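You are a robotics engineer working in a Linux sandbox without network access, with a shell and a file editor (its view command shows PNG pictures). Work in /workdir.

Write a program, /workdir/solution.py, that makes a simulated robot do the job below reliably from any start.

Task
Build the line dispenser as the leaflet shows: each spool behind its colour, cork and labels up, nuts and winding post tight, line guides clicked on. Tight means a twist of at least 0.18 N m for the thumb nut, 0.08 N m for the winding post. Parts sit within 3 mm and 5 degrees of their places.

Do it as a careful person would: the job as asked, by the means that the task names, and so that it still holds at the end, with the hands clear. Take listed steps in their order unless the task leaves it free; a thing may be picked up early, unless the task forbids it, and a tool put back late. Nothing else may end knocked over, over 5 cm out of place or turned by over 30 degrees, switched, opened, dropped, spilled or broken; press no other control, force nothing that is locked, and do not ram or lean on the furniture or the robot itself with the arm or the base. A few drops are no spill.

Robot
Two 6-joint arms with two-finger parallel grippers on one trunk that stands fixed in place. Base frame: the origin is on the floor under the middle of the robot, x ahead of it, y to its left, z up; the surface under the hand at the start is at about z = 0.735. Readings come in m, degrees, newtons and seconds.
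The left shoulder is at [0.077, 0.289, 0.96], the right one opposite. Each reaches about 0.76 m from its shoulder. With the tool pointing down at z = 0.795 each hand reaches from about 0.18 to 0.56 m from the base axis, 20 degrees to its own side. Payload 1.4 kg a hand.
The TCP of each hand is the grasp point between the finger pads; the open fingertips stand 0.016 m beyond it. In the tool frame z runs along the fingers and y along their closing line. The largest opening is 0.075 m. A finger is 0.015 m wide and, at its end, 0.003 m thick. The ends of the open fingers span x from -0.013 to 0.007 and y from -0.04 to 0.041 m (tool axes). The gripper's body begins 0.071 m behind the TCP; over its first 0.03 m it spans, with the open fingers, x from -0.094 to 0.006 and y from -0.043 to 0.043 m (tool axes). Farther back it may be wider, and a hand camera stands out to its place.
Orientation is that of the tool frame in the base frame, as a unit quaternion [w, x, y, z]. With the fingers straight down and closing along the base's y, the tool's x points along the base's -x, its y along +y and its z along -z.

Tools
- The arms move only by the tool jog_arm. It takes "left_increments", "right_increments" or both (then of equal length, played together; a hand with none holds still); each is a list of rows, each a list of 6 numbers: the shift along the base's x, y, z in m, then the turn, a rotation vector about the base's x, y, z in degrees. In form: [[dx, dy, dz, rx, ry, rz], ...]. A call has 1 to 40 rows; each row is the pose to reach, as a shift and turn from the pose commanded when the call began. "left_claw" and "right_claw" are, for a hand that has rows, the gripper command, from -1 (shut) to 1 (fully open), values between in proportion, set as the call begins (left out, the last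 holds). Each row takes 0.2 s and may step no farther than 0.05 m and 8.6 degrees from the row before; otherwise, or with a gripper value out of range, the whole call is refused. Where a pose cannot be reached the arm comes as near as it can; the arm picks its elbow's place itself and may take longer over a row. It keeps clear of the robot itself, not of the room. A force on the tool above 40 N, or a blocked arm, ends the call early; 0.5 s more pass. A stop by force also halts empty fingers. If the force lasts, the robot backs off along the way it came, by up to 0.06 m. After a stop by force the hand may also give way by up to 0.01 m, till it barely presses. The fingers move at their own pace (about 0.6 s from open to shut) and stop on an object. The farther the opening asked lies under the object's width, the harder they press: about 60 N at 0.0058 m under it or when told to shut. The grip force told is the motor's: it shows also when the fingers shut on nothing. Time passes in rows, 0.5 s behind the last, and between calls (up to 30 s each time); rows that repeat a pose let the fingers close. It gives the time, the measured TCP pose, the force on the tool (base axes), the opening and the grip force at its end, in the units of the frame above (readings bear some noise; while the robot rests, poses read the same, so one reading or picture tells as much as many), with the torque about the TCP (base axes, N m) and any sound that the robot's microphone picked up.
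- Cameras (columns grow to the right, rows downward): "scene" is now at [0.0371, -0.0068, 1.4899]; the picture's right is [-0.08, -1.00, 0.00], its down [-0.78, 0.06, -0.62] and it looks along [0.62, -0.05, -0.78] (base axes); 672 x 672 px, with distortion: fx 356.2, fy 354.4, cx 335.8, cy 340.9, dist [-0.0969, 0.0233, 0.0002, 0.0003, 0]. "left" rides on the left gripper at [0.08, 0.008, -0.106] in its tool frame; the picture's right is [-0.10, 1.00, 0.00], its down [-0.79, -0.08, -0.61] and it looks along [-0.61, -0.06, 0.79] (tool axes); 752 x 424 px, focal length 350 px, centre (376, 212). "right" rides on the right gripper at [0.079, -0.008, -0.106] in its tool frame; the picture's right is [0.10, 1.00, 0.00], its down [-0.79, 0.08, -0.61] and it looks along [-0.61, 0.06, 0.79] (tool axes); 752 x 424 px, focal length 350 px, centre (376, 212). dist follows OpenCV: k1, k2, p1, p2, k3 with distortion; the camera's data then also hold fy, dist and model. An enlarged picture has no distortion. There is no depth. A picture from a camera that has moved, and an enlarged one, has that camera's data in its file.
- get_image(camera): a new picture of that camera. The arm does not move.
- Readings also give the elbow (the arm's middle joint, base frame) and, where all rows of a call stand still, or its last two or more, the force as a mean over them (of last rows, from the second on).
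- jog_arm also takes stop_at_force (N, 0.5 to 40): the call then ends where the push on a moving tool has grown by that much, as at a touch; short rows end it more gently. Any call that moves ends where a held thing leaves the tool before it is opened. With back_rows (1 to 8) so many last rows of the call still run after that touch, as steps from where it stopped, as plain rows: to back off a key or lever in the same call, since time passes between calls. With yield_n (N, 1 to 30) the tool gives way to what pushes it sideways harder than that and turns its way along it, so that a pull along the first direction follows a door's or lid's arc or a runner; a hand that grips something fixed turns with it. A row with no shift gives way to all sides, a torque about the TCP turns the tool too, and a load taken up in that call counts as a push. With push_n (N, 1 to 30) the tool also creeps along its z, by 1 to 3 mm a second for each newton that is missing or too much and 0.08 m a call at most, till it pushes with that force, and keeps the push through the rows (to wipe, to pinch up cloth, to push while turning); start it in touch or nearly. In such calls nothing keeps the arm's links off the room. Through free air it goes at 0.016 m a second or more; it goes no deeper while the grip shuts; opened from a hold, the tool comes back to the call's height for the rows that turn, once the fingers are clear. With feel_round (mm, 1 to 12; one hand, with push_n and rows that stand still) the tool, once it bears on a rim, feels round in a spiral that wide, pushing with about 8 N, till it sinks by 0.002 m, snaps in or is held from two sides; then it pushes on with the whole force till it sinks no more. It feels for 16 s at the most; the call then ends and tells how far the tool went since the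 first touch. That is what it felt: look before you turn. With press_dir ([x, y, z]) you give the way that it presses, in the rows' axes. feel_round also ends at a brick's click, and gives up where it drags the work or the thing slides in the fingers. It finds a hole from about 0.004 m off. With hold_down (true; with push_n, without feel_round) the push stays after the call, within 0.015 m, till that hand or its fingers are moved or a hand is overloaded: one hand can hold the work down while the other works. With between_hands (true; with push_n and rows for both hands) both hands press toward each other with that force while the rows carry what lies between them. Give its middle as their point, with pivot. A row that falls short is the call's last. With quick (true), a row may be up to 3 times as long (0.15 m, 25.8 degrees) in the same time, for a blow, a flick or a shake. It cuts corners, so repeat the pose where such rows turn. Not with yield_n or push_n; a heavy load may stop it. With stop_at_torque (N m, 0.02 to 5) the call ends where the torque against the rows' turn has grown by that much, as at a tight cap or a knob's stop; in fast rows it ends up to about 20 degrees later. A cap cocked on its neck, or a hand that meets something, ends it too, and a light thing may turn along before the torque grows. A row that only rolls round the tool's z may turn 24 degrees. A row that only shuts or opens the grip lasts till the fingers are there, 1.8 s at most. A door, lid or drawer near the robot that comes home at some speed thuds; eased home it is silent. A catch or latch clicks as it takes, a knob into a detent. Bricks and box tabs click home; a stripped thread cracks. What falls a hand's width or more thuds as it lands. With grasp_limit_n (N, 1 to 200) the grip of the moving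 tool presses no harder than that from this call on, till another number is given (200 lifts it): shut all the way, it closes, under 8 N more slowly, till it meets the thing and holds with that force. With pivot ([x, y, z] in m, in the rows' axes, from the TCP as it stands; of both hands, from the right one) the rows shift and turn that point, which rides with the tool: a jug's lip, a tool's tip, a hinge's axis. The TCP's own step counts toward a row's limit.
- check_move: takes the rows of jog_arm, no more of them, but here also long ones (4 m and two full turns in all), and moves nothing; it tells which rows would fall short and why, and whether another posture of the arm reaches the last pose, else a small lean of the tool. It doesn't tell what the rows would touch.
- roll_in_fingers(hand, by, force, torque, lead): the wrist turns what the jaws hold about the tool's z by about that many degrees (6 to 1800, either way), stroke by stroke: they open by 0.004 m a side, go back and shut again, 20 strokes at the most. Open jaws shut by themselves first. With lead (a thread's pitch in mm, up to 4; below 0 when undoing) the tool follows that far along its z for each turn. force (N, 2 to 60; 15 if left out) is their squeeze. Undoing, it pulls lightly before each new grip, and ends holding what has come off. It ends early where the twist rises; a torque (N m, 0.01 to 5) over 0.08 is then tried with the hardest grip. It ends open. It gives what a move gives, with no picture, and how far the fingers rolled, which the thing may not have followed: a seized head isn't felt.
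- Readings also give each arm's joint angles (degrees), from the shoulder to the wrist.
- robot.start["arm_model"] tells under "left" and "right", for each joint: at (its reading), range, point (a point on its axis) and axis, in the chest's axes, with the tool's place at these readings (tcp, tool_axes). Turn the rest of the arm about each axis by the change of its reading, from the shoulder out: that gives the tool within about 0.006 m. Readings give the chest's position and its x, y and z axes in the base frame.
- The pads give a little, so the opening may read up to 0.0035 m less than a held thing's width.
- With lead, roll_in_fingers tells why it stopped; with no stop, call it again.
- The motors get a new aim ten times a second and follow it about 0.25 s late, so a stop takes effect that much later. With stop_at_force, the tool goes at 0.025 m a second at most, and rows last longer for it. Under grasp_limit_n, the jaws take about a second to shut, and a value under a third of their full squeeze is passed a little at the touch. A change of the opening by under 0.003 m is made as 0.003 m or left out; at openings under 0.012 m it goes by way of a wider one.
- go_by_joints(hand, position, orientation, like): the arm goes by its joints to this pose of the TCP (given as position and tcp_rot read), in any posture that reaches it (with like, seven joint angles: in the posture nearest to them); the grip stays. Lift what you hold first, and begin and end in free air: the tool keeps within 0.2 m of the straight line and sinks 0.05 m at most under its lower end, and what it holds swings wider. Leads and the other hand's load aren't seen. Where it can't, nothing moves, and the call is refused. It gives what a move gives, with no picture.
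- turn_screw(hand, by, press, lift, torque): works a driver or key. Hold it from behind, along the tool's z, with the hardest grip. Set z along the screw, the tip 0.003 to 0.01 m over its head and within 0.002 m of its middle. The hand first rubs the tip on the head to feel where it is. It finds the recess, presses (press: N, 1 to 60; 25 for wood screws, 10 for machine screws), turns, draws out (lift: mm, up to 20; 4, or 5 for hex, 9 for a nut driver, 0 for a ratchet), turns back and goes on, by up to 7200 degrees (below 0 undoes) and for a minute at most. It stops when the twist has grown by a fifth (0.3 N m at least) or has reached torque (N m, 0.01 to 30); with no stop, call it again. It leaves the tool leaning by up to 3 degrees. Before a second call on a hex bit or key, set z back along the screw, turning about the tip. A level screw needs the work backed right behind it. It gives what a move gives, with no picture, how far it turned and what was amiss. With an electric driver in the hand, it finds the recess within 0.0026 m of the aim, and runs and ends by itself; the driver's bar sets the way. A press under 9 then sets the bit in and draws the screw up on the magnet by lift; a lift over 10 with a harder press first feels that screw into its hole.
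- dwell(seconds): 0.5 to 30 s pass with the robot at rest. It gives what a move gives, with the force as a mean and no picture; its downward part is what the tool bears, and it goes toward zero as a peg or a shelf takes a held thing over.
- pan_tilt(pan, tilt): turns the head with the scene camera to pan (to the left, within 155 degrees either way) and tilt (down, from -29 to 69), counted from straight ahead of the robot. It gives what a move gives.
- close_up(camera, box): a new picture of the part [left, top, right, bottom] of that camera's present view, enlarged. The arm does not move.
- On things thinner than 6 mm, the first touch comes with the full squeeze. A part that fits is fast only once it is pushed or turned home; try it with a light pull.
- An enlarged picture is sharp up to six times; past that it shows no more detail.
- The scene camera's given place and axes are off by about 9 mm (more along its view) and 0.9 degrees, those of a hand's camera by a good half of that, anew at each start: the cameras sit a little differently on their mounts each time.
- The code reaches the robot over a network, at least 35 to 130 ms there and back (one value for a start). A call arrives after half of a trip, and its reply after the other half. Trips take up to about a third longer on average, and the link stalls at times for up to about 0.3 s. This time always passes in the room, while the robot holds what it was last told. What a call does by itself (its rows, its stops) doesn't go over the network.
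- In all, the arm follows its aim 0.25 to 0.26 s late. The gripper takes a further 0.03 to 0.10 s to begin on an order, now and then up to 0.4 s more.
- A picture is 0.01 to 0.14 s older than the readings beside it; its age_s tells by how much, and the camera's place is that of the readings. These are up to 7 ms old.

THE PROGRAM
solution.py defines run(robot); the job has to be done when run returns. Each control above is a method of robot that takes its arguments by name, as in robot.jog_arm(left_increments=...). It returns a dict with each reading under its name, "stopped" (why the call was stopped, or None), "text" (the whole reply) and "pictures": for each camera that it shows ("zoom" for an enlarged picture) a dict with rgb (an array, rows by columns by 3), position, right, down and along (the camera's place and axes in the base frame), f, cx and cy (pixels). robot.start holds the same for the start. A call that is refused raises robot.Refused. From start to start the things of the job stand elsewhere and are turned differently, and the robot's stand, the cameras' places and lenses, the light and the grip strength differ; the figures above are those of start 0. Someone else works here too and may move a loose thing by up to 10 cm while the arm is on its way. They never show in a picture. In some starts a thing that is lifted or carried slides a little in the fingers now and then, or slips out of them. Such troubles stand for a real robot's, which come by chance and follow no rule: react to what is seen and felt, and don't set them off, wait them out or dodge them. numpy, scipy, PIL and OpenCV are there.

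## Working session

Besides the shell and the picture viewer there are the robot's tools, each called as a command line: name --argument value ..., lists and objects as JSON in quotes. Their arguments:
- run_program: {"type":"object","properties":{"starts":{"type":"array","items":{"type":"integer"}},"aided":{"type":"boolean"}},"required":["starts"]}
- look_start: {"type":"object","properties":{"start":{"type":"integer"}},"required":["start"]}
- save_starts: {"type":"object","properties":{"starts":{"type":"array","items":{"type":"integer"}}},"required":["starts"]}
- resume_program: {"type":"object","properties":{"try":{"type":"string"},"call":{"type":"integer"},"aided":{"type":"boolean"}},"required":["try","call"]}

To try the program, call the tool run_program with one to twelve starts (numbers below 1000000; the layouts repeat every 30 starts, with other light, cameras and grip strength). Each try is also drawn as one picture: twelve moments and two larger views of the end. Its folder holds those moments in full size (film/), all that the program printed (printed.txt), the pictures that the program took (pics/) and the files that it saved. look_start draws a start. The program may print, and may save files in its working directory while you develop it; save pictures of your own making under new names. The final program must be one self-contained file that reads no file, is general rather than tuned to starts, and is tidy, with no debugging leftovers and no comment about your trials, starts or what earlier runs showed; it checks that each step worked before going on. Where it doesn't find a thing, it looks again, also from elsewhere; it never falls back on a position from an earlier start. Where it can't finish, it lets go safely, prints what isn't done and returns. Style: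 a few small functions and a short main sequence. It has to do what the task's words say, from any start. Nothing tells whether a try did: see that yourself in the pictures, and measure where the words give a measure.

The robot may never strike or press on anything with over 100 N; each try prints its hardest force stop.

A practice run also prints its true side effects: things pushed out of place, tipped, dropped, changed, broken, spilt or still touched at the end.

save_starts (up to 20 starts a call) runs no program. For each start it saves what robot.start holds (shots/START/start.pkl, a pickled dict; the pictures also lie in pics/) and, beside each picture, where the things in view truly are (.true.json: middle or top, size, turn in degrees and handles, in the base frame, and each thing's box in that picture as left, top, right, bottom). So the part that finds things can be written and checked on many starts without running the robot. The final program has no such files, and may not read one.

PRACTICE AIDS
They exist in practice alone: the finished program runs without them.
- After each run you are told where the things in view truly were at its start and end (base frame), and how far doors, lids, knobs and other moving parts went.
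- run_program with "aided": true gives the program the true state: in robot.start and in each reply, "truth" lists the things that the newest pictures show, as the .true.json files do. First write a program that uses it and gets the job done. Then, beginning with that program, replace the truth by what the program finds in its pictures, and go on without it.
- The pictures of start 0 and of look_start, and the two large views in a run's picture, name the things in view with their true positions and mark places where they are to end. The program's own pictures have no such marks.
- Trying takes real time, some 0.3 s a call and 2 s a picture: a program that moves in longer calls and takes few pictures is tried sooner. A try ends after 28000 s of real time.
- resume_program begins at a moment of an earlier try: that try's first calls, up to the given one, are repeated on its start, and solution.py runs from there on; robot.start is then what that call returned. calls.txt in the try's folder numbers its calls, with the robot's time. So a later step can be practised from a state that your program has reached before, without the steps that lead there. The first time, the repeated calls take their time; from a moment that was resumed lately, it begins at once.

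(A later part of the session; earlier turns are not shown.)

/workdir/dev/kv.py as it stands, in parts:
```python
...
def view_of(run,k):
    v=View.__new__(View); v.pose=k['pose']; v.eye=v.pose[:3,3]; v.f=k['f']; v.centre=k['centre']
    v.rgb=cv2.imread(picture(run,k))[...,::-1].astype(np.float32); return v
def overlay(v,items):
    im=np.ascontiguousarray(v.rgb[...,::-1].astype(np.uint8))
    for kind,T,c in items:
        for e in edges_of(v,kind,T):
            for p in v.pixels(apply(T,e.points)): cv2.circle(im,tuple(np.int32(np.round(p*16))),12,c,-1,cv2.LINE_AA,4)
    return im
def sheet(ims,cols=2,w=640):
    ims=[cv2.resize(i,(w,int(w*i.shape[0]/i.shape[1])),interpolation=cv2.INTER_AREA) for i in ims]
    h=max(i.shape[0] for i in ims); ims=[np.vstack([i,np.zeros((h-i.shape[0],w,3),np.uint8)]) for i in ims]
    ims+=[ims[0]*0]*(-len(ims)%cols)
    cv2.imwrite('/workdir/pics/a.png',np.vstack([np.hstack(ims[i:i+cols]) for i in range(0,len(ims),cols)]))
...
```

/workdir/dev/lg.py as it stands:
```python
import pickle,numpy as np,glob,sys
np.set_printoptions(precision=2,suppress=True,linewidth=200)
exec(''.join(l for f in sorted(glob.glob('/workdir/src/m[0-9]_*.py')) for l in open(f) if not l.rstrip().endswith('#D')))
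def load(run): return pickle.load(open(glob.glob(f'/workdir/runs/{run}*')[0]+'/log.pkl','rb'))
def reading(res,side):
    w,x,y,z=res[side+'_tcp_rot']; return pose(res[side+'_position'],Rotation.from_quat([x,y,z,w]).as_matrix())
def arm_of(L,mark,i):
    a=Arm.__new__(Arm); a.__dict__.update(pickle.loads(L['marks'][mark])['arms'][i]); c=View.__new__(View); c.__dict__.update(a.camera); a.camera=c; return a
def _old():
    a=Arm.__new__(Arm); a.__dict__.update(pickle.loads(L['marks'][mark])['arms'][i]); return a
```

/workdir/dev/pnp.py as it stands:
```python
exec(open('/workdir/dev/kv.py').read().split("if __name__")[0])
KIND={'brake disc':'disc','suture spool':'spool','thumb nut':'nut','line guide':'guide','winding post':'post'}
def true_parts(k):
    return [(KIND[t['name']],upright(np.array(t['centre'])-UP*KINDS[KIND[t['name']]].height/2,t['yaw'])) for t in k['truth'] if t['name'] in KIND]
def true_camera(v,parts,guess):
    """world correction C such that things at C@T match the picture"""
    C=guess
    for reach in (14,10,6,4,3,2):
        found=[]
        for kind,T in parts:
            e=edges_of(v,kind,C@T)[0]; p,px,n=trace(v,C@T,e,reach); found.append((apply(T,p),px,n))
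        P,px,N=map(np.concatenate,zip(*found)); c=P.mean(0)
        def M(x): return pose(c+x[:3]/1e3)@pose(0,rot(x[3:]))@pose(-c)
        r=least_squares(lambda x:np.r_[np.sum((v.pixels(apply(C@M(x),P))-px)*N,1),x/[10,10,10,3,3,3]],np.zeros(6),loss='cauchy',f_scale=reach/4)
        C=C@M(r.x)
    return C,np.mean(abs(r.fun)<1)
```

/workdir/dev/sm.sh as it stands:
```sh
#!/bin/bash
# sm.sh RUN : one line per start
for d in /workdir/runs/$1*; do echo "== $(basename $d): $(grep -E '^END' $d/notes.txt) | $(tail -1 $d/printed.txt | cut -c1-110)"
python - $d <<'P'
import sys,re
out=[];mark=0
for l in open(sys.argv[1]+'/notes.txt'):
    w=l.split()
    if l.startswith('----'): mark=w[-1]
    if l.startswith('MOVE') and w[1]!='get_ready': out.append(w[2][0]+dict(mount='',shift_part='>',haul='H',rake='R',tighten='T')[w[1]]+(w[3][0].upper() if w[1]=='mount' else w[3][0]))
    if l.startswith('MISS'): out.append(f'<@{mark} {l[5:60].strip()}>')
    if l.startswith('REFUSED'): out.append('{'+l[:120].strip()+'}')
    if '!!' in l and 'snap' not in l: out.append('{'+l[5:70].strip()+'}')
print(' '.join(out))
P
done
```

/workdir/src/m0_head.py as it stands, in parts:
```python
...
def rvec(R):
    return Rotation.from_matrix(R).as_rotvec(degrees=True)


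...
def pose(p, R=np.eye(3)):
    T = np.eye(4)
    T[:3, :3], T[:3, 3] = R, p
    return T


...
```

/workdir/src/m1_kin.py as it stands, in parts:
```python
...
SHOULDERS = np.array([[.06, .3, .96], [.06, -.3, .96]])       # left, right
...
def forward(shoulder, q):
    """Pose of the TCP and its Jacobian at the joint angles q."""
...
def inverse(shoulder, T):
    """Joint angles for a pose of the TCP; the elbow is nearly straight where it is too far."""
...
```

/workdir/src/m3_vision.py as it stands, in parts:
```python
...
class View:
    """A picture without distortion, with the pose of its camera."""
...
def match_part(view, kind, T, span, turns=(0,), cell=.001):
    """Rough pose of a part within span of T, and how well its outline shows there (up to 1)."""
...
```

```bash
/workdir/dev/sm.sh 030
```

```text
== 030_start0: END t=1252.7 call=747 pics=168 | Stopped: the base is not where it was. Not done: blue spool, yellow spool, brown spool, blue nut, yellow nut, 
r>d lHs {80 stopped in row 2 (left hand): the held thing left the tool; th} <@53 stopped in row 2 (left hand): the held thing left the t> rHs {109 stopped in row 2 (right hand): the held thing left the tool;} <@84 stopped in row 2 (right hand): the held thing left the> lHs lHs lHs lHs lHs lHs r>d lHs lHs lHs lHs lHs lHs {444 left hand out of reach, approached as far as the arm can: row} <@443 a pose is out of reach> lHs rD lD lD l>s lS <@585 the base is not where it was> lS <@613 the base is not where it was> lS <@639 the base is not where it was> lS <@665 the base is not where it was> lS <@691 the base is not where it was> lS <@720 the base is not where it was>
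== 030_start13: END t=1406.2 call=813 pics=229 | Stopped: it is not to be seen. Not done: brown nut, blue guide, yellow guide, brown guide, post
r>d rD l>d rD r>d rD l>s rS <@224 the hand does not come to rest in its place> rS lRs l>s rS rS r>n rN rTn r>n rN rTn r>n rN <@766 the nut is not where it was> <@802 it is not to be seen> <@805 it is not to be seen> <@807 it is not to be seen> <@809 it is not to be seen> <@811 it is not to be seen>
== 030_start2: END t=2403.8 call=1460 pics=401 | Stopped: it is not to be seen. Not done: post
lHs {50 stopped in row 2 (left hand): the held thing left the tool; th} <@29 stopped in row 2 (left hand): the held thing left the t> lHs lD lD l>d lD lS l>s lS lS r>n <@304 the nut is not where it was> {316 right hand out of reach, approached as far as the arm can: ro} <@315 a pose is out of reach> r>n lN lTn r>n rN <@513 the hand does not come to rest in its place> rN <@556 the hand does not come to rest in its place> rN <@612 the base is not where it was> rN <@640 the hand does not come to rest in its place> rN <@686 the hand does not come to rest in its place> rN lTn r>n lN lTn r>g lG {1226 heard: pop} <@1138 the hand does not come to rest in its place> lG r>g lG r>g {1402 stopped in row 13 (right hand): the arm was blocked; the com} <@1379 stopped in row 13 (right hand): the arm was blocked; th> lG <@1447 it is not to be seen> <@1450 it is not to be seen> <@1452 it is not to be seen> <@1454 it is not to be seen> <@1456 it is not to be seen> <@1458 it is not to be seen>
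== 030_start22: END t=469.1 call=313 pics=114 | Stopped: it is not to be seen. Not done: yellow spool, brown spool, blue nut, yellow nut, brown nut, blue guid
lHs {62 left hand out of reach, approached as far as the arm can: row} <@43 a pose is out of reach> lD lD l>d lD {160 stopped in row 6 (left hand): the held thing left the tool; t} <@149 stopped in row 6 (left hand): the held thing left the t> lD <@164 the disc is not where it was> lD l>s lS lRs l>s {298 stopped in row 7 (left hand): the held thing left the tool; t} <@285 stopped in row 7 (left hand): the held thing left the t> <@302 it is not to be seen> <@305 it is not to be seen> <@307 it is not to be seen> <@309 it is not to be seen> <@311 it is not to be seen>
== 030_start6: END t=453.7 call=283 pics=99 | Stopped: it is not to be seen. Not done: brown disc, blue spool, yellow spool, brown spool, blue nut, yellow n
lD {50 left hand out of reach, approached as far as the arm can: row} <@29 a pose is out of reach> lD {90 left hand out of reach, approached as far as the arm can: row} <@64 a pose is out of reach> lD {116 stopped in row 5 (left hand): the held thing left the tool; t} <@104 stopped in row 5 (left hand): the held thing left the t> l>d lD lRd lRd l>d lD <@270 it is not to be seen> <@273 it is not to be seen> <@275 it is not to be seen> <@277 it is not to be seen> <@279 it is not to be seen> <@281 it is not to be seen>
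== 030_start9: END t=2820.3 call=1698 pics=434 | Stopped: the guide does not go onto its pin. Not done: yellow guide, brown guide, post
lHs lD r>d lD <@111 the disc is not where it was> lD l>d lD lS lS lS rN lTn rN lTn rN <@565 the hand does not come to rest in its place> rN rTn rG <@803 the guide does not go onto its pin> rG <@942 the guide does not go onto its pin> rG rG <@1117 the guide is not between the fingers> rG <@1132 the guide does not go onto its pin> rG <@1268 the hand does not come to rest in its place> rG {1430 stopped in row 4 (right hand): the force on the tool passed} <@1366 stopped in row 4 (right hand): the force on the tool pa> rG <@1443 the guide does not go onto its pin> rG <@1572 the guide does not go onto its pin>
```

```bash
cd /workdir/runs; grep -E "MOVE haul|SCENE|  haul|shut|MISS" 030_start0/notes.txt | sed -n '5,110p' | cut -c1-130
```

```text
SCENE -0.57 [594.  39.] -76.0 13 of 13 offset [ 4.13 -6.9   0.  ] t=95.2 call=56 pics=22
MOVE haul left spindle yellow [618.27  57.42] -23 tilt 32 [-0.25 -0.07  0.  ]
shut 0.0079 [-0.11 -0.16  0.09]
  haul 0.0 [0. 0. 0.] [ 0.23 -2.04  1.07 -1.    0.07  0.02] 0.0079
  haul 3.12 [-2.4 -3.1 -0.1] [-0.56 -2.63  0.74  3.66  0.21  0.  ] 0.0079
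  haul 4.7 [-3.9 -3.6 -0.2] [-1.36 -3.75  1.49  7.64  0.65  0.07] 0.0079
  haul 13.4 [-13.5  -1.4   0.5] [-2.12 -4.09  1.6   9.67  1.05  0.32] 0.0076
  haul 32.02 [-33.5   1.3   1.9] [-2.61 -3.5   1.27  8.35  2.32  0.45] 0.0079
  haul 38.35 [-40.1   1.5   2.3] [-3.82 -3.66  1.98  8.22  4.33  0.25] 0.0083
  haul 51.3 [-53.4   1.1   3.6] [-4.76 -2.96  1.77  6.89  6.59  0.06] 0.0083
  haul 61.61 [-63.6  -0.7   4. ] [-5.95 -2.36  1.86  5.52  8.92 -0.15] 0.0083
  haul 68.81 [-70.3  -3.5   4.7] [-7.19 -1.71  1.69  5.17 11.55 -0.47] 0.0083
  haul 90.26 [-90.5 -11.    4.2] [-7.28 -0.54  1.22  2.52 14.04 -0.73] 0.0083
  haul 117.18 [-113.7  -28.4    3.7] [-6.51  0.03  1.8  -0.42 15.08 -1.27] 0.0079
  haul 122.84 [-118.2  -33.5    2.1] [-7.32 -0.33  1.82  2.66 15.7  -1.65] 0.0079
  haul 140.76 [-134.5  -41.9    2. ] [-6.93 -0.2   1.36  4.72 16.07 -1.73] 0.0079
  haul 161.39 [-152.4  -54.8    1.4] [-6.25 -0.95  2.42  6.05 14.89 -1.76] 0.0072
MISS stopped in row 2 (left hand): the held thing left the tool; the commanded pose is now the measured one
SCENE -0.57 [471. -27.] -28.0 13 of 13 offset [ 4.13 -6.9   0.  ] t=147.8 call=87 pics=27
MOVE haul right spindle brown [544.19 -34.2 ] 29 tilt 20 [-0.12  0.03  0.  ]
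shut 0.0079 [1.48 0.27 1.99]
  haul 0.0 [0. 0. 0.] [-0.01 -3.07  2.16 -1.65 -0.26 -0.59] 0.0079
  haul 1.75 [-1.6  0.8  0.1] [ 1.28 -3.4   2.28  1.59 -0.32 -0.52] 0.0079
  haul 3.81 [-3.6  1.3  0.1] [ 2.46 -3.43  1.76  5.33 -0.73 -0.5 ] 0.0079
  haul 5.1 [-4.8  1.8  0. ] [ 3.44 -3.99  2.32  8.26 -2.01 -0.57] 0.0079
  haul 8.25 [-8.   2.   0.3] [ 3.93 -4.11  2.09 11.43 -4.59 -0.61] 0.0086
  haul 13.94 [-13.9   2.    1.3] [ 4.39 -4.49  2.83 12.87 -6.98 -0.4 ] 0.0086
  haul 25.33 [-25.8   1.6   2.7] [ 4.84 -4.19  2.79 13.23 -8.79  0.09] 0.0083
  haul 42.56 [-43.1   3.6   4.9] [ 5.19 -3.41  2.55 12.07 -9.99  0.74] 0.0083
  haul 58.71 [-58.5   8.5   4.9] [  5.54  -2.88   2.82  10.67 -11.35   1.3 ] 0.0076
  haul 67.93 [-66.9  12.8   4.7] [  6.23  -2.52   3.19  10.63 -13.1    1.68] 0.0079
MISS stopped in row 2 (right hand): the held thing left the tool; the commanded pose is now the measured one
SCENE -0.57 [408.  -6.] -24.0 13 of 13 offset [ 4.13 -6.9   0.  ] t=198.6 call=116 pics=32
MOVE haul left spindle yellow [408.43  24.46] -38 tilt 20 [-0.06 -0.06  0.  ]
shut 0.0079 [ 1.01 -0.55  3.17]
  haul 0.0 [0. 0. 0.] [-0.18 -1.68  0.9   0.73 -0.9  -1.07] 0.0079
  haul 3.75 [-2.4 -2.9  0.3] [-2.   -1.8   1.15  0.97 -0.21 -1.1 ] 0.0079
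  haul 5.44 [-3.3 -4.4  0.5] [-3.7  -1.77  1.1   1.7   1.52 -1.06] 0.0079
  haul 6.86 [-4.2 -5.5  0.6] [-4.95 -1.8   1.17  2.3   4.53 -1.18] 0.0083
  haul 8.34 [-5.3 -6.5  0.8] [-5.84 -1.74  1.09  3.01  8.19 -2.29] 0.0086
  haul 10.61 [-7.1 -7.9  0.8] [-6.72 -1.64  0.93  3.7  11.63 -3.42] 0.0086
  haul 17.75 [-13.1 -12.    1.2] [-7.12 -1.44  0.83  3.77 14.73 -4.44] 0.0086
  haul 26.09 [-20.  -16.9   1.6] [-7.68 -1.22  0.9   3.17 17.17 -5.05] 0.0086
  haul 49.07 [-37.6 -31.8   1.5] [-7.04 -0.84  0.75  2.11 17.81 -5.28] 0.0079
  haul 58.83 [-44.8 -38.4   1.7] [-8.25 -0.41  0.59  0.96 18.16 -5.34] 0.0079
  haul 81.03 [-60.4 -54.2   1.5] [-8.05  0.06  0.26  0.11 17.88 -5.32] 0.0079
SCENE -0.57 [369. -57.] -4.0 13 of 13 offset [ 9.3  -2.91  0.  ] t=245.4 call=144 pics=37
MOVE haul left spindle brown [438.79 -33.81] -41 tilt 20 [-0.01 -0.02  0.  ]
shut 0.0079 [ 1.28 -0.73  2.15]
  haul 0.0 [0. 0. 0.] [-0.11 -1.4   0.71 -0.38 -0.71 -0.71] 0.0079
  haul 3.93 [-2.5 -3.1  0. ] [-1.71 -0.52 -0.95  0.38 -0.13 -0.77] 0.0079
  haul 5.41 [-3.2 -4.4  0.5] [-2.99  0.01 -1.79  0.31  0.85 -0.96] 0.0079
  haul 6.59 [-4.  -5.3  0.7] [-3.93  0.16 -1.79 -0.67  2.51 -0.97] 0.0079
  haul 7.38 [-4.2 -6.1  1.2] [-4.74  0.15 -1.33 -2.09  4.24 -1.13] 0.0079
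  haul 8.43 [-4.9 -6.9  1.2] [-5.41  0.24 -1.09 -3.27  6.03 -1.31] 0.0079
  haul 9.13 [-5.1 -7.6  1.1] [-6.03  0.29 -0.79 -4.43  7.68 -1.68] 0.0079
  haul 9.99 [-5.6 -8.3  1.2] [-6.53  0.42 -0.65 -5.4   9.36 -2.19] 0.0079
  haul 10.69 [-5.8 -9.   1.1] [-6.95  0.47 -0.37 -6.44 11.06 -2.73] 0.0079
  haul 11.28 [-6.1 -9.5  1.2] [-7.38  0.59 -0.2  -7.35 12.53 -3.28] 0.0079
  haul 11.91 [ -6.5 -10.    1.1] [-7.75  0.8  -0.27 -7.99 13.92 -3.88] 0.0079
  haul 16.61 [ -6.2 -15.6   1. ] [-7.77  0.86 -0.2  -7.76 15.07 -4.28] 0.0079
SCENE -0.57 [366. -57.] -4.0 13 of 13 offset [9.77 0.99 0.  ] t=286.8 call=169 pics=41
MOVE haul left spindle brown [435.79 -33.81] -42 tilt 20 [-0.01 -0.02  0.  ]
shut 0.0079 [-0.8  -0.64  0.68]
  haul 0.0 [0. 0. 0.] [-0.1   0.5   1.57 -1.06 -0.77 -0.78] 0.0079
  haul 3.91 [-2.4 -3.4  0.1] [-1.43  2.01 -1.2  -0.43 -0.14 -0.84] 0.0079
  haul 5.19 [-2.9 -4.6  0.7] [-2.48  2.05 -0.82 -2.93  0.96 -0.72] 0.0079
  haul 6.0 [-3.4 -5.3  0.8] [-3.36  1.91 -0.04 -5.83  2.26 -0.72] 0.0079
  haul 6.89 [-3.5 -6.2  1. ] [-4.14  1.75  0.8  -8.67  3.6  -0.74] 0.0079
  haul 7.77 [-3.9 -7.   1.2] [ -4.81   1.83   1.21 -11.06   4.84  -1.29] 0.0079
  haul 8.57 [-4.  -7.8  1.1] [ -5.35   1.87   1.66 -13.36   6.23  -1.89] 0.0079
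  haul 9.1 [-4.2 -8.3  1.1] [ -5.84   2.11   1.69 -15.2    7.6   -2.44] 0.0079
  haul 10.1 [-4.3 -9.3  0.9] [ -6.23   2.65   1.03 -16.17   9.01  -3.04] 0.0079
  haul 10.55 [-4.2 -9.8  0.5] [ -6.65   3.12   0.4  -17.03  10.18  -3.64] 0.0079
  haul 11.28 [ -4.4 -10.5   0.4] [ -6.99   3.61  -0.31 -17.73  11.42  -4.16] 0.0079
  haul 11.82 [ -4.6 -11.    0.3] [ -7.26   4.15  -1.14 -18.23  12.72  -4.62] 0.0079
SCENE -0.57 [369. -57.] -4.0 13 of 13 offset [11.86  1.69  0.  ] t=327.4 call=194 pics=45
MOVE haul left spindle brown [438.79 -33.81] -41 tilt 20 [-0.01 -0.02  0.  ]
shut 0.0079 [-0.97 -0.75 -0.45]
  haul 0.0 [0. 0. 0.] [-0.06  0.85  1.11 -0.82 -0.62 -0.59] 0.0079
  haul 3.95 [-2.7 -3.   0.1] [-1.7   1.91 -0.9   0.17 -0.28 -0.69] 0.0079
  haul 5.37 [-3.3 -4.3  0.6] [-2.97  2.2  -1.17 -0.59  0.71 -0.85] 0.0079
  haul 6.73 [-4.1 -5.4  0.7] [-3.9   2.07 -0.59 -2.19  2.25 -0.98] 0.0079
  haul 7.55 [-4.7 -6.   1.2] [-4.67  2.09 -0.17 -3.7   3.95 -1.14] 0.0079
  haul 8.3 [-5.  -6.7  1. ] [-5.33  1.98  0.44 -5.31  5.79 -1.3 ] 0.0079
  haul 9.07 [-5.5 -7.3  1. ] [-5.92  1.92  0.95 -6.82  7.48 -1.68] 0.0079
  haul 9.69 [-5.7 -7.9  1.2] [-6.42  1.92  1.4  -8.21  9.22 -2.09] 0.0079
  haul 10.58 [-6.1 -8.7  1.1] [-6.85  1.98  1.66 -9.35 10.87 -2.67] 0.0079
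  haul 11.17 [-6.4 -9.2  1.1] [-7.24  2.41  1.17 -9.7  12.42 -3.24] 0.0079
  haul 11.56 [-6.5 -9.6  1. ] [ -7.63   2.81   0.7  -10.    13.85  -3.79] 0.0079
  haul 12.1 [ -6.7 -10.1   1. ] [ -7.96   3.17   0.32 -10.34  15.31  -4.28] 0.0079
SCENE -0.57 [369. -57.] -4.0 13 of 13 offset [12.61  2.03 -0.  ] t=368.7 call=219 pics=49
MOVE haul left spindle brown [438.79 -33.81] -41 tilt 20 [-0.01 -0.02  0.  ]
shut 0.0079 [-0.74 -0.84 -0.07]
  haul 0.0 [0. 0. 0.] [-0.09  1.08  0.58 -0.36 -0.77 -0.68] 0.0079
  haul 4.16 [-2.6 -3.3  0.1] [-1.58  1.86 -0.87  0.12  0.03 -0.6 ] 0.0079
  haul 5.46 [-3.3 -4.4  0.6] [-2.83  2.25 -1.35 -0.4   1.1  -0.55] 0.0079
  haul 6.63 [-3.9 -5.4  0.8] [-3.85  2.3  -1.11 -1.63  2.45 -0.57] 0.0079
  haul 7.57 [-4.4 -6.2  0.8] [-4.63  2.21 -0.59 -3.11  4.14 -0.78] 0.0079
  haul 8.43 [-4.9 -6.9  1. ] [-5.22  2.16 -0.09 -4.56  6.11 -1.1 ] 0.0079
  haul 9.01 [-5.2 -7.4  1.1] [-5.76  2.12  0.39 -5.99  7.92 -1.71] 0.0079
  haul 9.66 [-5.3 -8.1  1.2] [-6.26  2.14  0.76 -7.21  9.65 -2.42] 0.0079
  haul 10.25 [-5.6 -8.6  1.3] [-6.69  2.15  1.2  -8.48 11.4  -3.07] 0.0079
  haul 11.19 [-6.1 -9.4  1.1] [-7.08  2.26  1.35 -9.4  12.98 -3.64] 0.0079
  haul 11.69 [-6.4 -9.8  1.1] [ -7.45   2.39   1.47 -10.26  14.47  -4.18] 0.0079
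  haul 12.05 [ -6.6 -10.1   1. ] [ -7.76   2.6    1.39 -10.9   16.    -4.67] 0.0079
```

```bash
cd /workdir/runs; grep -h -B6 "out of reach, app" 030*/notes.txt | cut -c1-210 | grep -v "^  haul" ; grep -B8 -A12 "held thing left" 030_start6/notes.txt | cut -c1-170 | head -30
```

```text
---- mark 443
  !! 444 left hand out of reach, approached as far as the arm can: row 15 (row 15: joint 4 at its end (1 is at the shoulder); short by 0.009 m and 2.0 degrees)
--
SCENE -0.45 [378. 150.] 172.0 7 of 7 offset [ 0.08  2.16 -0.  ] t=489.5 call=307 pics=101
MOVE shift_part right nut  [ 561. -194.] -78 tilt 0 to [ 364. -132.]
nut score 0.83 like 0.79 99 [-0.77  0.39  1.07] moved [-25.12  -5.47 -18.52] [-0.62  0.39  0.  ]
nut score 0.19 like -0.97 48 [-0.57  0.15  0.12] moved [ -4.07 -11.07   4.4 ] [ 0.34 -0.44  0.03]
MISS the nut is not where it was
---- mark 315
  !! 316 right hand out of reach, approached as far as the arm can: row 2 (row 2: joint 4 at its end (1 is at the shoulder); short by 0.009 m and 2.0 degrees)
--
  !! 62 left hand out of reach, approached as far as the arm can: row 1 (row 1: the arm would meet the robot's body; short by 0.005 m and 1.0 degrees)
--
base 117 [322.29 -32.25] -16.55 lean [-0.68  2.69] sag -5.07
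  off [-3.33  1.42 -4.88] [ 0.53 -0.27  0.19]
base 116 [322.46 -31.67] -16.42 lean [-0.7   2.84] sag -4.52
  off [ 0.82 -0.05 -0.32] [ 0.45  0.17 -0.24]
lined (0, 0) T-est [-1.09 -0.24 -1.61] tilt 0 yaw -61.0
  press 3 h 47.98 xy [-0.49  0.39] False
  !! 50 left hand out of reach, approached as far as the arm can: row 9 (row 9: the arm would meet the robot's body; short by 0.004 m and 0.0 degrees)
--
base 189 [322.05 -31.04] -16.67 lean [-0.62  2.78] sag -3.93
  off [-1.07 -0.24 -1.09] [-0.03  0.21  0.23]
base 188 [322.24 -31.05] -16.69 lean [-0.57  2.78] sag -4.04
  off [-0.09 -0.16 -1.02] [ 0.11  0.   -0.31]
lined (0, 0) T-est [-0.08 -0.75 -0.97] tilt 1 yaw -43.0
  press 3 h 51.67 xy [-0.8  1.2] False
  !! 90 left hand out of reach, approached as far as the arm can: row 10 (row 10: the arm would meet the robot's body; short by 0.007 m and 0.0 degrees)
disc score 0.87 like 0.86 90 [-0.19  0.4   0.52] moved [-7.48 -3.23 -3.05] [ 0.1  -1.23 -0.03]
disc score 0.84 like 0.84 81 [-0.28  0.41  0.52] moved [-0.12 -1.71  1.68] [ 1.08  0.33 -0.16]
  off [2.12 0.37 4.45] [ 0.13 -0.92  0.37]
  creep [ 2.12  0.37 26.95]
  creep [-0.25 -0.12  0.85]
  creep [-0.25 -0.12  0.85]
  creep [-0.25 -0.12  0.85]
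shut 0.0364 [0.95 0.15 1.2 ]
  !! 116 stopped in row 5 (left hand): the held thing left the tool; the commanded pose is now the measured one
down [572.38 360.93 733.47] T [0.547, 0.25, 0.74] tilt 180
MISS stopped in row 5 (left hand): the held thing left the tool; the commanded pose is now the measured one
---- mark 129
SCENE -0.61 [330. -24.] -16.0 12 of 13 offset [-7.73 -9.07  0.  ] t=214.1 call=132 pics=40
MOVE shift_part left disc  [598.  15.] -28 tilt 32 to [436.  84.]
disc score 0.81 like 0.79 87 [-0.41  0.42  0.51] moved [-12.05  -1.89   5.07] [ 0.57  0.38 -1.81]
disc score 0.78 like 0.69 63 [-0.6   0.43  0.52] moved [ 0.52 -2.08 -0.43] [ 0.86 -0.77  0.3 ]
  off [-1.47  0.24  6.88] [-0.4  -0.37 -0.23]
disc score 0.79 like 0.7 75 [-0.62  0.43  0.52] moved [-0.05  0.26  0.21] [-0.37 -2.45 -0.11]
  off [-1.23 -1.73  2.78] [-0.28 -0.23  0.53]
  creep [-1.23 -1.73 25.28]
  creep [-2.4   1.05 -2.21]
  creep [-0.91  0.66 -0.61]
  creep [-0.91  0.66 -0.61]
```

View /workdir/runs/030_start6/film.png

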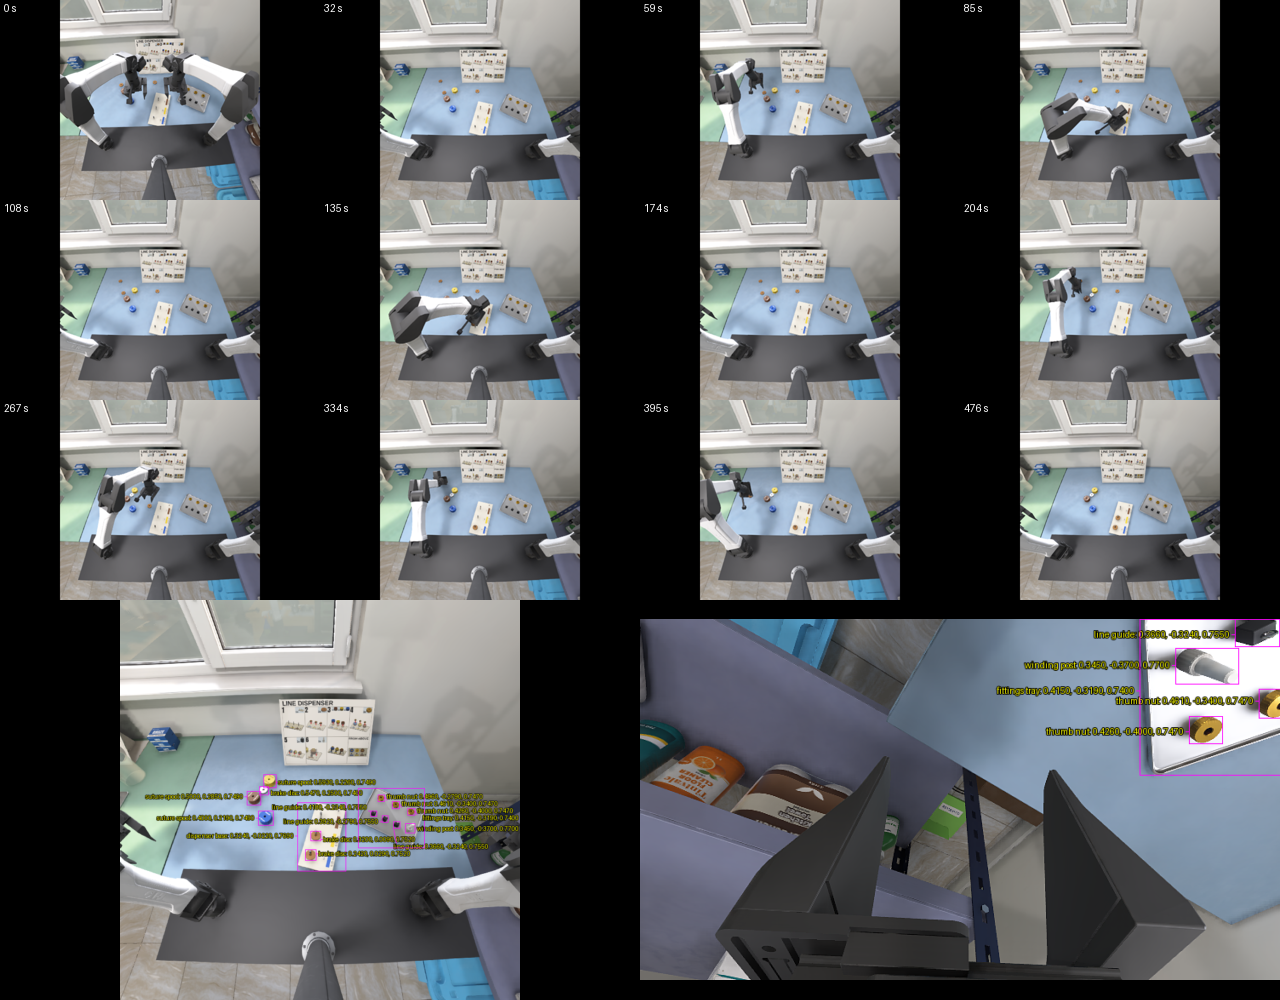

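```bash
cd /workdir/runs; python - <<'E'
exec(open('/workdir/dev/pnp.py').read())
L=load('030_start2'); a=arm_of(L,304,1); print(a.lean,a.sag)
for n,name,kw,res,p in L['log']:
    if 307<=n<=322 and name=='jog_arm': 
        T=reading(res,'right'); print(n,name,res['time'],list(kw)[:1],T[:3,3]*1e3,T[:3,2],res['right_joint angles'],res['right_wrist_force'])
P={n:p for n,name,kw,res,p in L['log'] if p}; ims=[]
for k in L['kept']:
    if 307<=k['call']<=330:
        v=view_of('030_start2',k); parts=[(a_,T) for a_,T in true_parts(k) if norm(T[:2,3]-[.53,-.17])<.1]
        best=None
        for dx in np.arange(-.04,.021,.01):
          for dy in (-.01,0,.01):
            C,s=true_camera(v,parts,pose([dx,dy,0]))
            n=sum(match_part(v,a_,C@T,0)[0] for a_,T in parts)
            if best is None or n>best[0]: best=n,C
        n,C=best; cam=inv(C)@v.pose
        raw=View(dict(P[k['call']]['right'],rgb=np.zeros((1,1,3)))).pose
        read=raw@inv(a.camera.pose); true=cam@inv(a.camera.pose)@inv(a.camera_error)
        print(k['call'],round(n,1),inverse(a.shoulder,read),rvec(true[:3,:3]@read[:3,:3].T),(true-read)[:3,3]*1e3,read[:3,3]*1e3)
        ims.append(overlay(v,[(a_,C@T,(0,255,0)) for a_,T in parts]+[(k['kind'],k['guess'],(0,0,255))]))
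sheet(ims[:4],2,600)
E
```

```text
[-1.38 -3.97  0.  ] -0.0035843729088368415
308 jog_arm 498.9 ['right_claw'] [ 557.5 -197.1  857. ] [-0.01  0.02 -1.  ] [6.3, 66.1, 0.0, 30.9, 83.2, 88.7, 83.5] [-1.5, 0.2, 0.3]
310 jog_arm 500.9 [] [ 537.7 -200.1  816.3] [-0.07  0.01 -1.  ] [6.2, 62.8, 0.0, 46.9, 74.1, 88.8, 84.1] [-8.8, -1.6, 0.4]
311 jog_arm 503.6 [] [ 539.8 -201.2  769.4] [-0.07  0.01 -1.  ] [6.1, 66.9, 0.0, 49.7, 67.5, 88.9, 84.5] [0.0, -1.4, 3.3]
313 jog_arm 504.8 [] [ 542.4 -202.3  772.3] [-0.07  0.01 -1.  ] [5.9, 67.3, 0.0, 48.1, 68.5, 88.8, 84.5] [-5.8, -1.1, 0.5]
314 jog_arm 505.8 ['right_claw'] [ 542.8 -201.9  772.8] [-0.07  0.01 -1.  ] [6.0, 67.4, 0.0, 47.9, 68.6, 88.8, 84.5] [-6.4, -0.5, 0.4]
315 jog_arm 507.8 [] [ 545.5 -202.6  823.8] [-0.09  0.01 -1.  ] [5.8, 69.3, 0.0, 32.6, 83.4, 88.8, 84.5] [1.6, 1.1, -1.5]
316 jog_arm 508.8 ['right_claw'] [ 575.5 -199.8  850. ] [ 0.03  0.03 -1.  ] [5.8, 73.3, 0.0, 18.2, 86.6, 88.8, 84.5] [-1.0, -0.9, -0.1]
317 jog_arm 512.5 ['right_claw'] [ 255.1 -410.3  926.2] [-0.06  0.07 -1.  ] [-30.5, 5.0, 0.0, 112.7, 67.0, 88.5, -0.3] [0.9, 0.6, -1.7]
320 jog_arm 521.3 ['right_claw'] [ 563.9 -193.3  842.7] [ 0.04  0.04 -1.  ] [6.4, 62.8, 0.0, 40.8, 73.8, 88.0, 83.5] [-4.1, 0.5, 0.0]
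322 jog_arm 523.0 [] [ 577.8 -193.5  814.1] [ 0.02  0.04 -1.  ] [6.3, 72.8, 0.0, 27.7, 77.9, 88.1, 84.1] [1.4, 0.0, 0.1]
309 1.3 [ 6.42 66.28 30.   83.34 -1.35 83.9 ] [-7.06  2.05  1.45] [28.8  14.81  9.95] [ 560.2  -195.78  859.82]
312 1.3 [ 6.21 66.99 49.48 67.62 -1.17 84.56] [ 4.05 -6.92  2.85] [-3.4  -1.88  4.76] [ 539.83 -200.28  769.24]
321 2.2 [ 6.52 62.95 40.69 74.07 -2.04 83.85] [-0.35 -3.14  3.05] [-3.86  1.24  2.35] [ 563.21 -192.51  841.93]
324 1.7 [ 6.34 75.32 30.74 77.   -1.13 84.26] [-4.07 -5.84  2.66] [-8.67  1.36  5.19] [ 561.93 -196.89  777.93]
326 1.8 [ 6.61 78.54 26.96 79.45 -1.31 84.69] [-1.36 -6.71  3.08] [-10.54  -0.81   0.22] [ 557.3  -194.45  766.77]
328 1.8 [ 6.63 78.38 26.08 80.71 -1.39 84.55] [-1.32 -7.01  3.15] [-12.64  -1.2   -0.1 ] [ 556.19 -194.2   772.24]
330 1.3 [ 6.53 79.87 23.7  81.9  -1.3  84.56] [-2.92 -2.67  1.5 ] [-11.99  -1.78  -2.98] [ 556.73 -195.25  769.53]
```

View /workdir/pics/a.png

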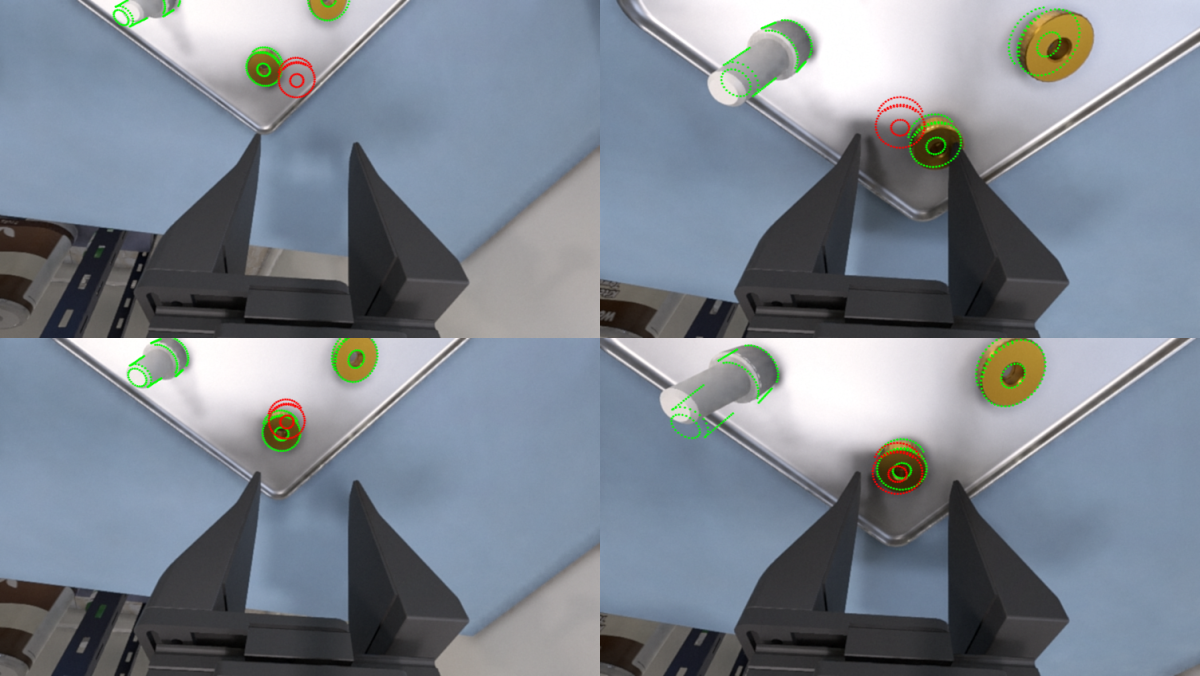

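```bash
cd /workdir/runs; for s in 13 9 2; do echo == $s; grep -B22 -m2 "MISS the hand does not come" 030_start$s/notes.txt | grep -E "MOVE|off|base|held|MISS" | cut -c1-110 | head -44; done
```

```text
== 13
base 100 [ 396.55 -180.54] -172.78 lean [-0.71 -0.06] sag -2.7
held [ 3.97 -0.63 27.3 ] w 0.0522 T [0.483, -0.197, 0.84] tilt 1
base 97 [ 397.23 -179.76] -171.75 lean [ 0.98 -1.84] sag -4.86
  off [-1.63 -2.19 -5.54] [ 1.87 -0.72 -1.09]
base 97 [ 395.32 -179.59] -172.74 lean [-0.71 -0.06] sag -0.43
  off [1.08 0.53 5.01] [-2.15  1.29  0.93]
base 97 [ 398.09 -179.72] -171.12 lean [ 2.03 -2.92] sag -8.01
  off [-2.86 -2.17 -9.56] [ 3.45 -2.15 -1.58]
base 96 [ 400.52 -178.18] -170.29 lean [ 3.84 -4.95] sag -12.3
  off [-2.97 -2.01 -6.63] [ 2.29 -1.12 -1.03]
base 82 [ 401.85 -176.76] -169.68 lean [ 6.11 -6.47] sag -18.57
  off [-1.11 -1.7  -8.14] [ 2.6  -1.1  -0.48]
base 101 [ 395.85 -179.36] -172.66 lean [-0.6  -0.39] sag -0.72
  off [ 6.85  7.35 21.68] [-7.81  4.68  3.18]
base 99 [ 397.83 -179.66] -171.54 lean [ 1.29 -2.24] sag -6.08
  off [-2.92 -2.55 -7.04] [ 2.15 -1.28 -1.08]
base 95 [ 395.74 -179.69] -172.64 lean [-0.57 -0.26] sag -0.71
  off [1.55 1.31 7.18] [-2.14  1.46  0.92]
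MISS the hand does not come to rest in its place
== 9
base 190 [347.96  -5.44] -78.07 lean [-2.14  1.2 ] sag -2.46
held [-4.18  0.17 18.7 ] w 0.0269 T [0.384, -0.068, 0.834] tilt 1
base 181 [345.9   -3.73] -77.74 lean [-2.16  0.93] sag -1.05
  off [ 0.06 -3.56 -1.16] [-0.02  0.08 -0.47]
base 184 [346.    -3.65] -77.78 lean [-2.15  0.98] sag -1.04
  off [-3.   -0.51 -3.03] [-0.4   0.11 -0.07]
base 187 [345.59  -3.81] -77.75 lean [-2.15  0.95] sag -1.12
  off [-2.92 -2.45 -5.02] [-0.33  0.72  0.01]
base 180 [345.96  -3.81] -77.76 lean [-2.17  0.91] sag -1.01
  off [-1.78 -1.25 -3.54] [-0.33  0.31  0.02]
base 184 [345.73  -3.8 ] -77.74 lean [-2.16  0.88] sag -1.07
  off [-1.27 -1.68 -2.23] [-0.08  0.36 -0.11]
base 183 [345.56  -4.05] -77.74 lean [-2.15  0.93] sag -0.9
  off [-3.1  -0.64 -1.32] [-0.11  0.03  0.01]
base 191 [345.86  -3.99] -77.79 lean [-2.14  0.89] sag -1.19
  off [-3.85 -1.95 -4.82] [-0.61  0.58  0.41]
base 181 [345.87  -3.47] -77.76 lean [-2.17  0.98] sag -1.07
  off [-0.18 -2.6  -2.44] [-0.12  0.32 -0.23]
MISS the hand does not come to rest in its place
held [-6.23  0.81 16.87] w 0.0132 T [0.315, -0.008, 0.772] tilt 68
base 115 [339.07  -6.69] -75.14 lean [-2.13  0.85] sag -2.23
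  off [4.77 4.14 9.  ] [ 0.79 -1.01  0.17]
base 116 [338.54  -6.63] -75.13 lean [-2.26  0.81] sag -1.88
  off [5.52 4.88 9.49] [ 0.65 -1.06 -0.08]
base 107 [338.68  -6.93] -75.12 lean [-2.19  0.83] sag -1.74
  off [3.98 4.98 9.41] [ 1.03 -0.53 -0.14]
base 109 [338.66  -6.94] -75.14 lean [-2.17  0.78] sag -1.63
  off [4.   4.99 9.28] [ 1.08 -0.55  0.04]
base 111 [338.49  -6.94] -75.15 lean [-2.2   0.78] sag -1.33
  off [3.77 5.18 9.5 ] [ 0.84 -0.86  0.1 ]
base 111 [338.42  -6.93] -75.13 lean [-2.23  0.76] sag -1.18
  off [4.04 5.   9.45] [ 0.71 -1.08  0.08]
base 109 [338.42  -6.89] -75.12 lean [-2.21  0.75] sag -1.25
  off [4.14 4.95 9.37] [ 1.02 -0.84 -0.25]
base 108 [338.36  -6.93] -75.1 lean [-2.23  0.69] sag -1.33
  off [4.12 4.91 9.28] [ 1.   -1.   -0.01]
MISS the hand does not come to rest in its place
== 2
base 235 [379.88 138.01] 168.94 lean [-1.7  -4.34] sag 8.35
held [-1.71 -0.03 16.92] w 0.0269 T [0.377, 0.13, 0.845] tilt 1
base 152 [380.84 144.75] 168.97 lean [-1.35 -2.85] sag -0.2
  off [ -2.29 -10.4   -7.94] [-1.69  1.99 -0.18]
base 152 [381.17 145.78] 169.03 lean [-1.51 -2.83] sag -0.51
  off [-2.32 -8.43 -7.34] [-1.86  0.97 -0.46]
base 154 [381.14 145.92] 169.22 lean [-1.48 -3.21] sag 1.18
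  off [-3.24 -4.02 -3.13] [-0.86  0.3  -0.22]
base 147 [381.33 145.82] 169.26 lean [-1.55 -3.23] sag 1.12
  off [ 0.52  1.91 -8.59] [ 0.29 -0.28  0.26]
base 154 [381.74 146.02] 169.22 lean [-1.5  -3.24] sag 1.21
  off [-3.33 -3.11 -1.73] [-0.35  0.72  0.14]
base 150 [380.99 145.41] 169.23 lean [-1.5  -3.15] sag 0.93
  off [ 0.84  2.   -7.82] [ 0.03  0.11 -0.01]
base 154 [381.53 145.61] 169.19 lean [-1.46 -3.19] sag 0.87
  off [-2.8  -2.   -2.03] [-0.35  0.56 -0.11]
base 152 [381.88 146.01] 169.2 lean [-1.49 -3.18] sag 0.96
  off [-1.64 -3.1  -1.71] [-0.47  0.11  0.09]
MISS the hand does not come to rest in its place
  off [-0.77  0.59 -1.17] [-0.3  -0.67 -0.13]
held [ 0.87 -0.19 20.33] w 0.0269 T [0.382, 0.121, 0.816] tilt 1
base 151 [381.16 145.52] 169.23 lean [-1.47 -3.2 ] sag 1.29
  off [-3.72 -3.85 -5.17] [ 0.37  0.51 -0.3 ]
base 151 [380.94 145.18] 169.21 lean [-1.38 -3.18] sag 1.19
  off [-5.63 -5.41 -5.16] [-0.3   0.61  0.17]
base 150 [380.88 144.67] 169.22 lean [-1.37 -3.13] sag 0.83
  off [ -7.7   -7.62 -10.08] [-0.87  1.06 -0.06]
base 154 [381.49 145.52] 169.2 lean [-1.35 -3.2 ] sag 0.93
  off [-6.87 -5.64 -5.53] [-0.21  0.8   0.16]
base 155 [381.13 145.18] 169.19 lean [-1.34 -3.11] sag 0.78
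  off [ -6.64  -9.14 -10.21] [-1.21  0.92  0.18]
base 148 [381.33 145.08] 169.2 lean [-1.39 -3.12] sag 0.68
  off [-4.71 -6.12 -5.53] [-0.45  0.36 -0.01]
base 154 [381.19 145.17] 169.21 lean [-1.41 -3.11] sag 1.04
  off [-1.44 -2.39 -5.45] [ 0.15 -0.27  0.29]
base 151 [381.34 145.53] 169.19 lean [-1.4  -3.11] sag 0.57
  off [-5.42 -6.17 -4.32] [-0.58  0.31 -0.02]
MISS the hand does not come to rest in its place
```

```bash
cd /workdir/runs; cat > /workdir/dev/je.py <<'E'
exec(open('/workdir/dev/lg.py').read())
import re
def joint_errors(run):
    """for each hover look: side, q, joint error"""
    L=load(run); d=glob.glob(f'/workdir/runs/{run}*')[0]; K=iter(L['kept']); out=[]
    calls={n:(kw,res) for n,name,kw,res,p in L['log']}
    for l in open(d+'/notes.txt'):
        if l.startswith('MOVE'): side=l.split()[2]
        if l.startswith('----'): mark=int(l.split()[-1]); ks=[k for k in L['kept'] if k['call']>mark]; last=None
        if re.match(r'base \d|\w+ score',l):
            while True:
                last=ks.pop(0)
                if last['kind']==l.split()[0] and f" {last['n']} " in l: break
        if l.startswith('  off'):
            v=np.array(re.findall(r'-?\d+\.?\d*',l),float); res=calls[last['call']-1][1]; sh=SHOULDERS[int(side=='right')]
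            q=inverse(sh,reading(res,side)); J=forward(sh,q)[1]
            out.append((last['call'],side,last['kind'],q,np.degrees(np.linalg.solve(J,np.r_[v[:3]/1e3,np.radians(v[3:])])),v,np.linalg.solve(J,[0,0,-1,0,0,0])))
    return out
if __name__=='__main__':
    lo,hi=map(int,sys.argv[2:4])
    for c,s,k,q,e,v,r in joint_errors(sys.argv[1]):
        if lo<=c<=hi: print(c,s[0],k,q.round(),e,v[:3],'rate',r[1:4].round(1))
E
python /workdir/dev/je.py 030_start9 565 625; python /workdir/dev/je.py 030_start2 513 556; python /workdir/dev/kv.py 030_start13 240-244 kind=base
```

```text
573 r nut [-8. 57. 64. 58. -2. -1.] [-0.72 -0.1   0.43 -0.28  0.13 -0.36] [-1.7  -6.05 -0.97] rate [ 1.5  1.3 -2.8]
575 r nut [-8. 58. 64. 58. -2. -1.] [-0.05  0.13  0.21  0.13  0.28 -0.03] [-2.25 -0.95 -1.58] rate [ 1.5  1.2 -2.8]
583 r base [34. 44. 79. 57. -3.  1.] [-0.44 -0.29  0.8  -0.44 -0.03  0.03] [ 0.06 -3.56 -1.16] rate [ 1.4  1.8 -3.1]
585 r base [35. 44. 79. 57. -2.  2.] [ 0.26 -0.07  0.9  -0.53  0.26  0.33] [-3.   -0.51 -3.03] rate [ 1.4  1.7 -3.1]
587 r base [34. 45. 79. 57. -3.  1.] [-0.1   0.34  0.76 -0.32 -0.13 -0.11] [-2.92 -2.45 -5.02] rate [ 1.4  1.7 -3.1]
589 r base [34. 45. 78. 57. -3.  1.] [ 0.04  0.24  0.52 -0.31  0.1   0.02] [-1.78 -1.25 -3.54] rate [ 1.4  1.7 -3.1]
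591 r base [34. 44. 78. 58. -3.  1.] [-0.15  0.07  0.49 -0.21 -0.14 -0.04] [-1.27 -1.68 -2.23] rate [ 1.4  1.8 -3.1]
593 r base [35. 44. 79. 57. -3.  1.] [ 0.19 -0.47  1.16 -0.61  0.07  0.18] [-3.1  -0.64 -1.32] rate [ 1.4  1.8 -3.1]
595 r base [35. 45. 79. 57. -2.  1.] [ 0.18  0.27  0.84 -0.28  0.18 -0.22] [-3.85 -1.95 -4.82] rate [ 1.4  1.7 -3.1]
597 r base [34. 45. 78. 57. -3.  1.] [-0.32  0.16  0.37 -0.19 -0.08 -0.09] [-0.18 -2.6  -2.44] rate [ 1.4  1.8 -3.1]
617 r nut [-8. 57. 64. 58. -2. -1.] [-0.55  0.25 -0.29  0.37 -0.05 -0.21] [-1.23 -4.11 -0.57] rate [ 1.5  1.3 -2.8]
619 r nut [-8. 57. 65. 57. -2. -1.] [-0.11 -0.14  0.35 -0.01 -0.06 -0.12] [-1.57 -0.55 -0.22] rate [ 1.5  1.3 -2.8]
521 r nut [-0. 43. 93. 33. -1. -0.] [-0.01  0.68 -0.51  0.07  0.37  0.04] [ 0.89 -1.15 -2.76] rate [ 2.   0.9 -3. ]
529 r base [50. 72. 27. 73. -2.  2.] [-0.68  0.71  0.51  1.37 -0.52 -0.43] [ -2.29 -10.4   -7.94] rate [-1.5  7.  -5.5]
531 r base [51. 72. 26. 73. -1.  2.] [-0.26 -0.05  1.82  0.28  0.45  0.13] [-2.32 -8.43 -7.34] rate [-1.8  7.6 -5.8]
533 r base [51. 72. 26. 73. -2.  2.] [ 0.09 -1.98  4.68 -1.85  0.35  0.26] [-3.24 -4.02 -3.13] rate [-1.9  7.9 -5.9]
535 r base [51. 73. 24. 72. -2.  2.] [ 0.1  -0.92  3.81 -3.29  0.01 -0.16] [ 0.52  1.91 -8.59] rate [-2.2  8.4 -6.2]
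537 r base [51. 73. 24. 74. -2.  2.] [-0.04 -2.03  4.49 -1.73 -0.36 -0.12] [-3.33 -3.11 -1.73] rate [-2.7  9.5 -6.7]
539 r base [51. 74. 24. 72. -2.  2.] [ 0.03  1.74 -1.71  0.01 -0.1   0.06] [ 0.84  2.   -7.82] rate [-2.5  8.9 -6.5]
541 r base [51. 73. 24. 74. -2.  2.] [ 0.03 -1.17  2.83 -1.04 -0.19  0.17] [-2.8  -2.   -2.03] rate [-2.7  9.5 -6.7]
543 r base [51. 73. 24. 73. -2.  2.] [-0.   -2.13  4.67 -2.1   0.19 -0.13] [-1.64 -3.1  -1.71] rate [-2.5  9.1 -6.6]
2
```

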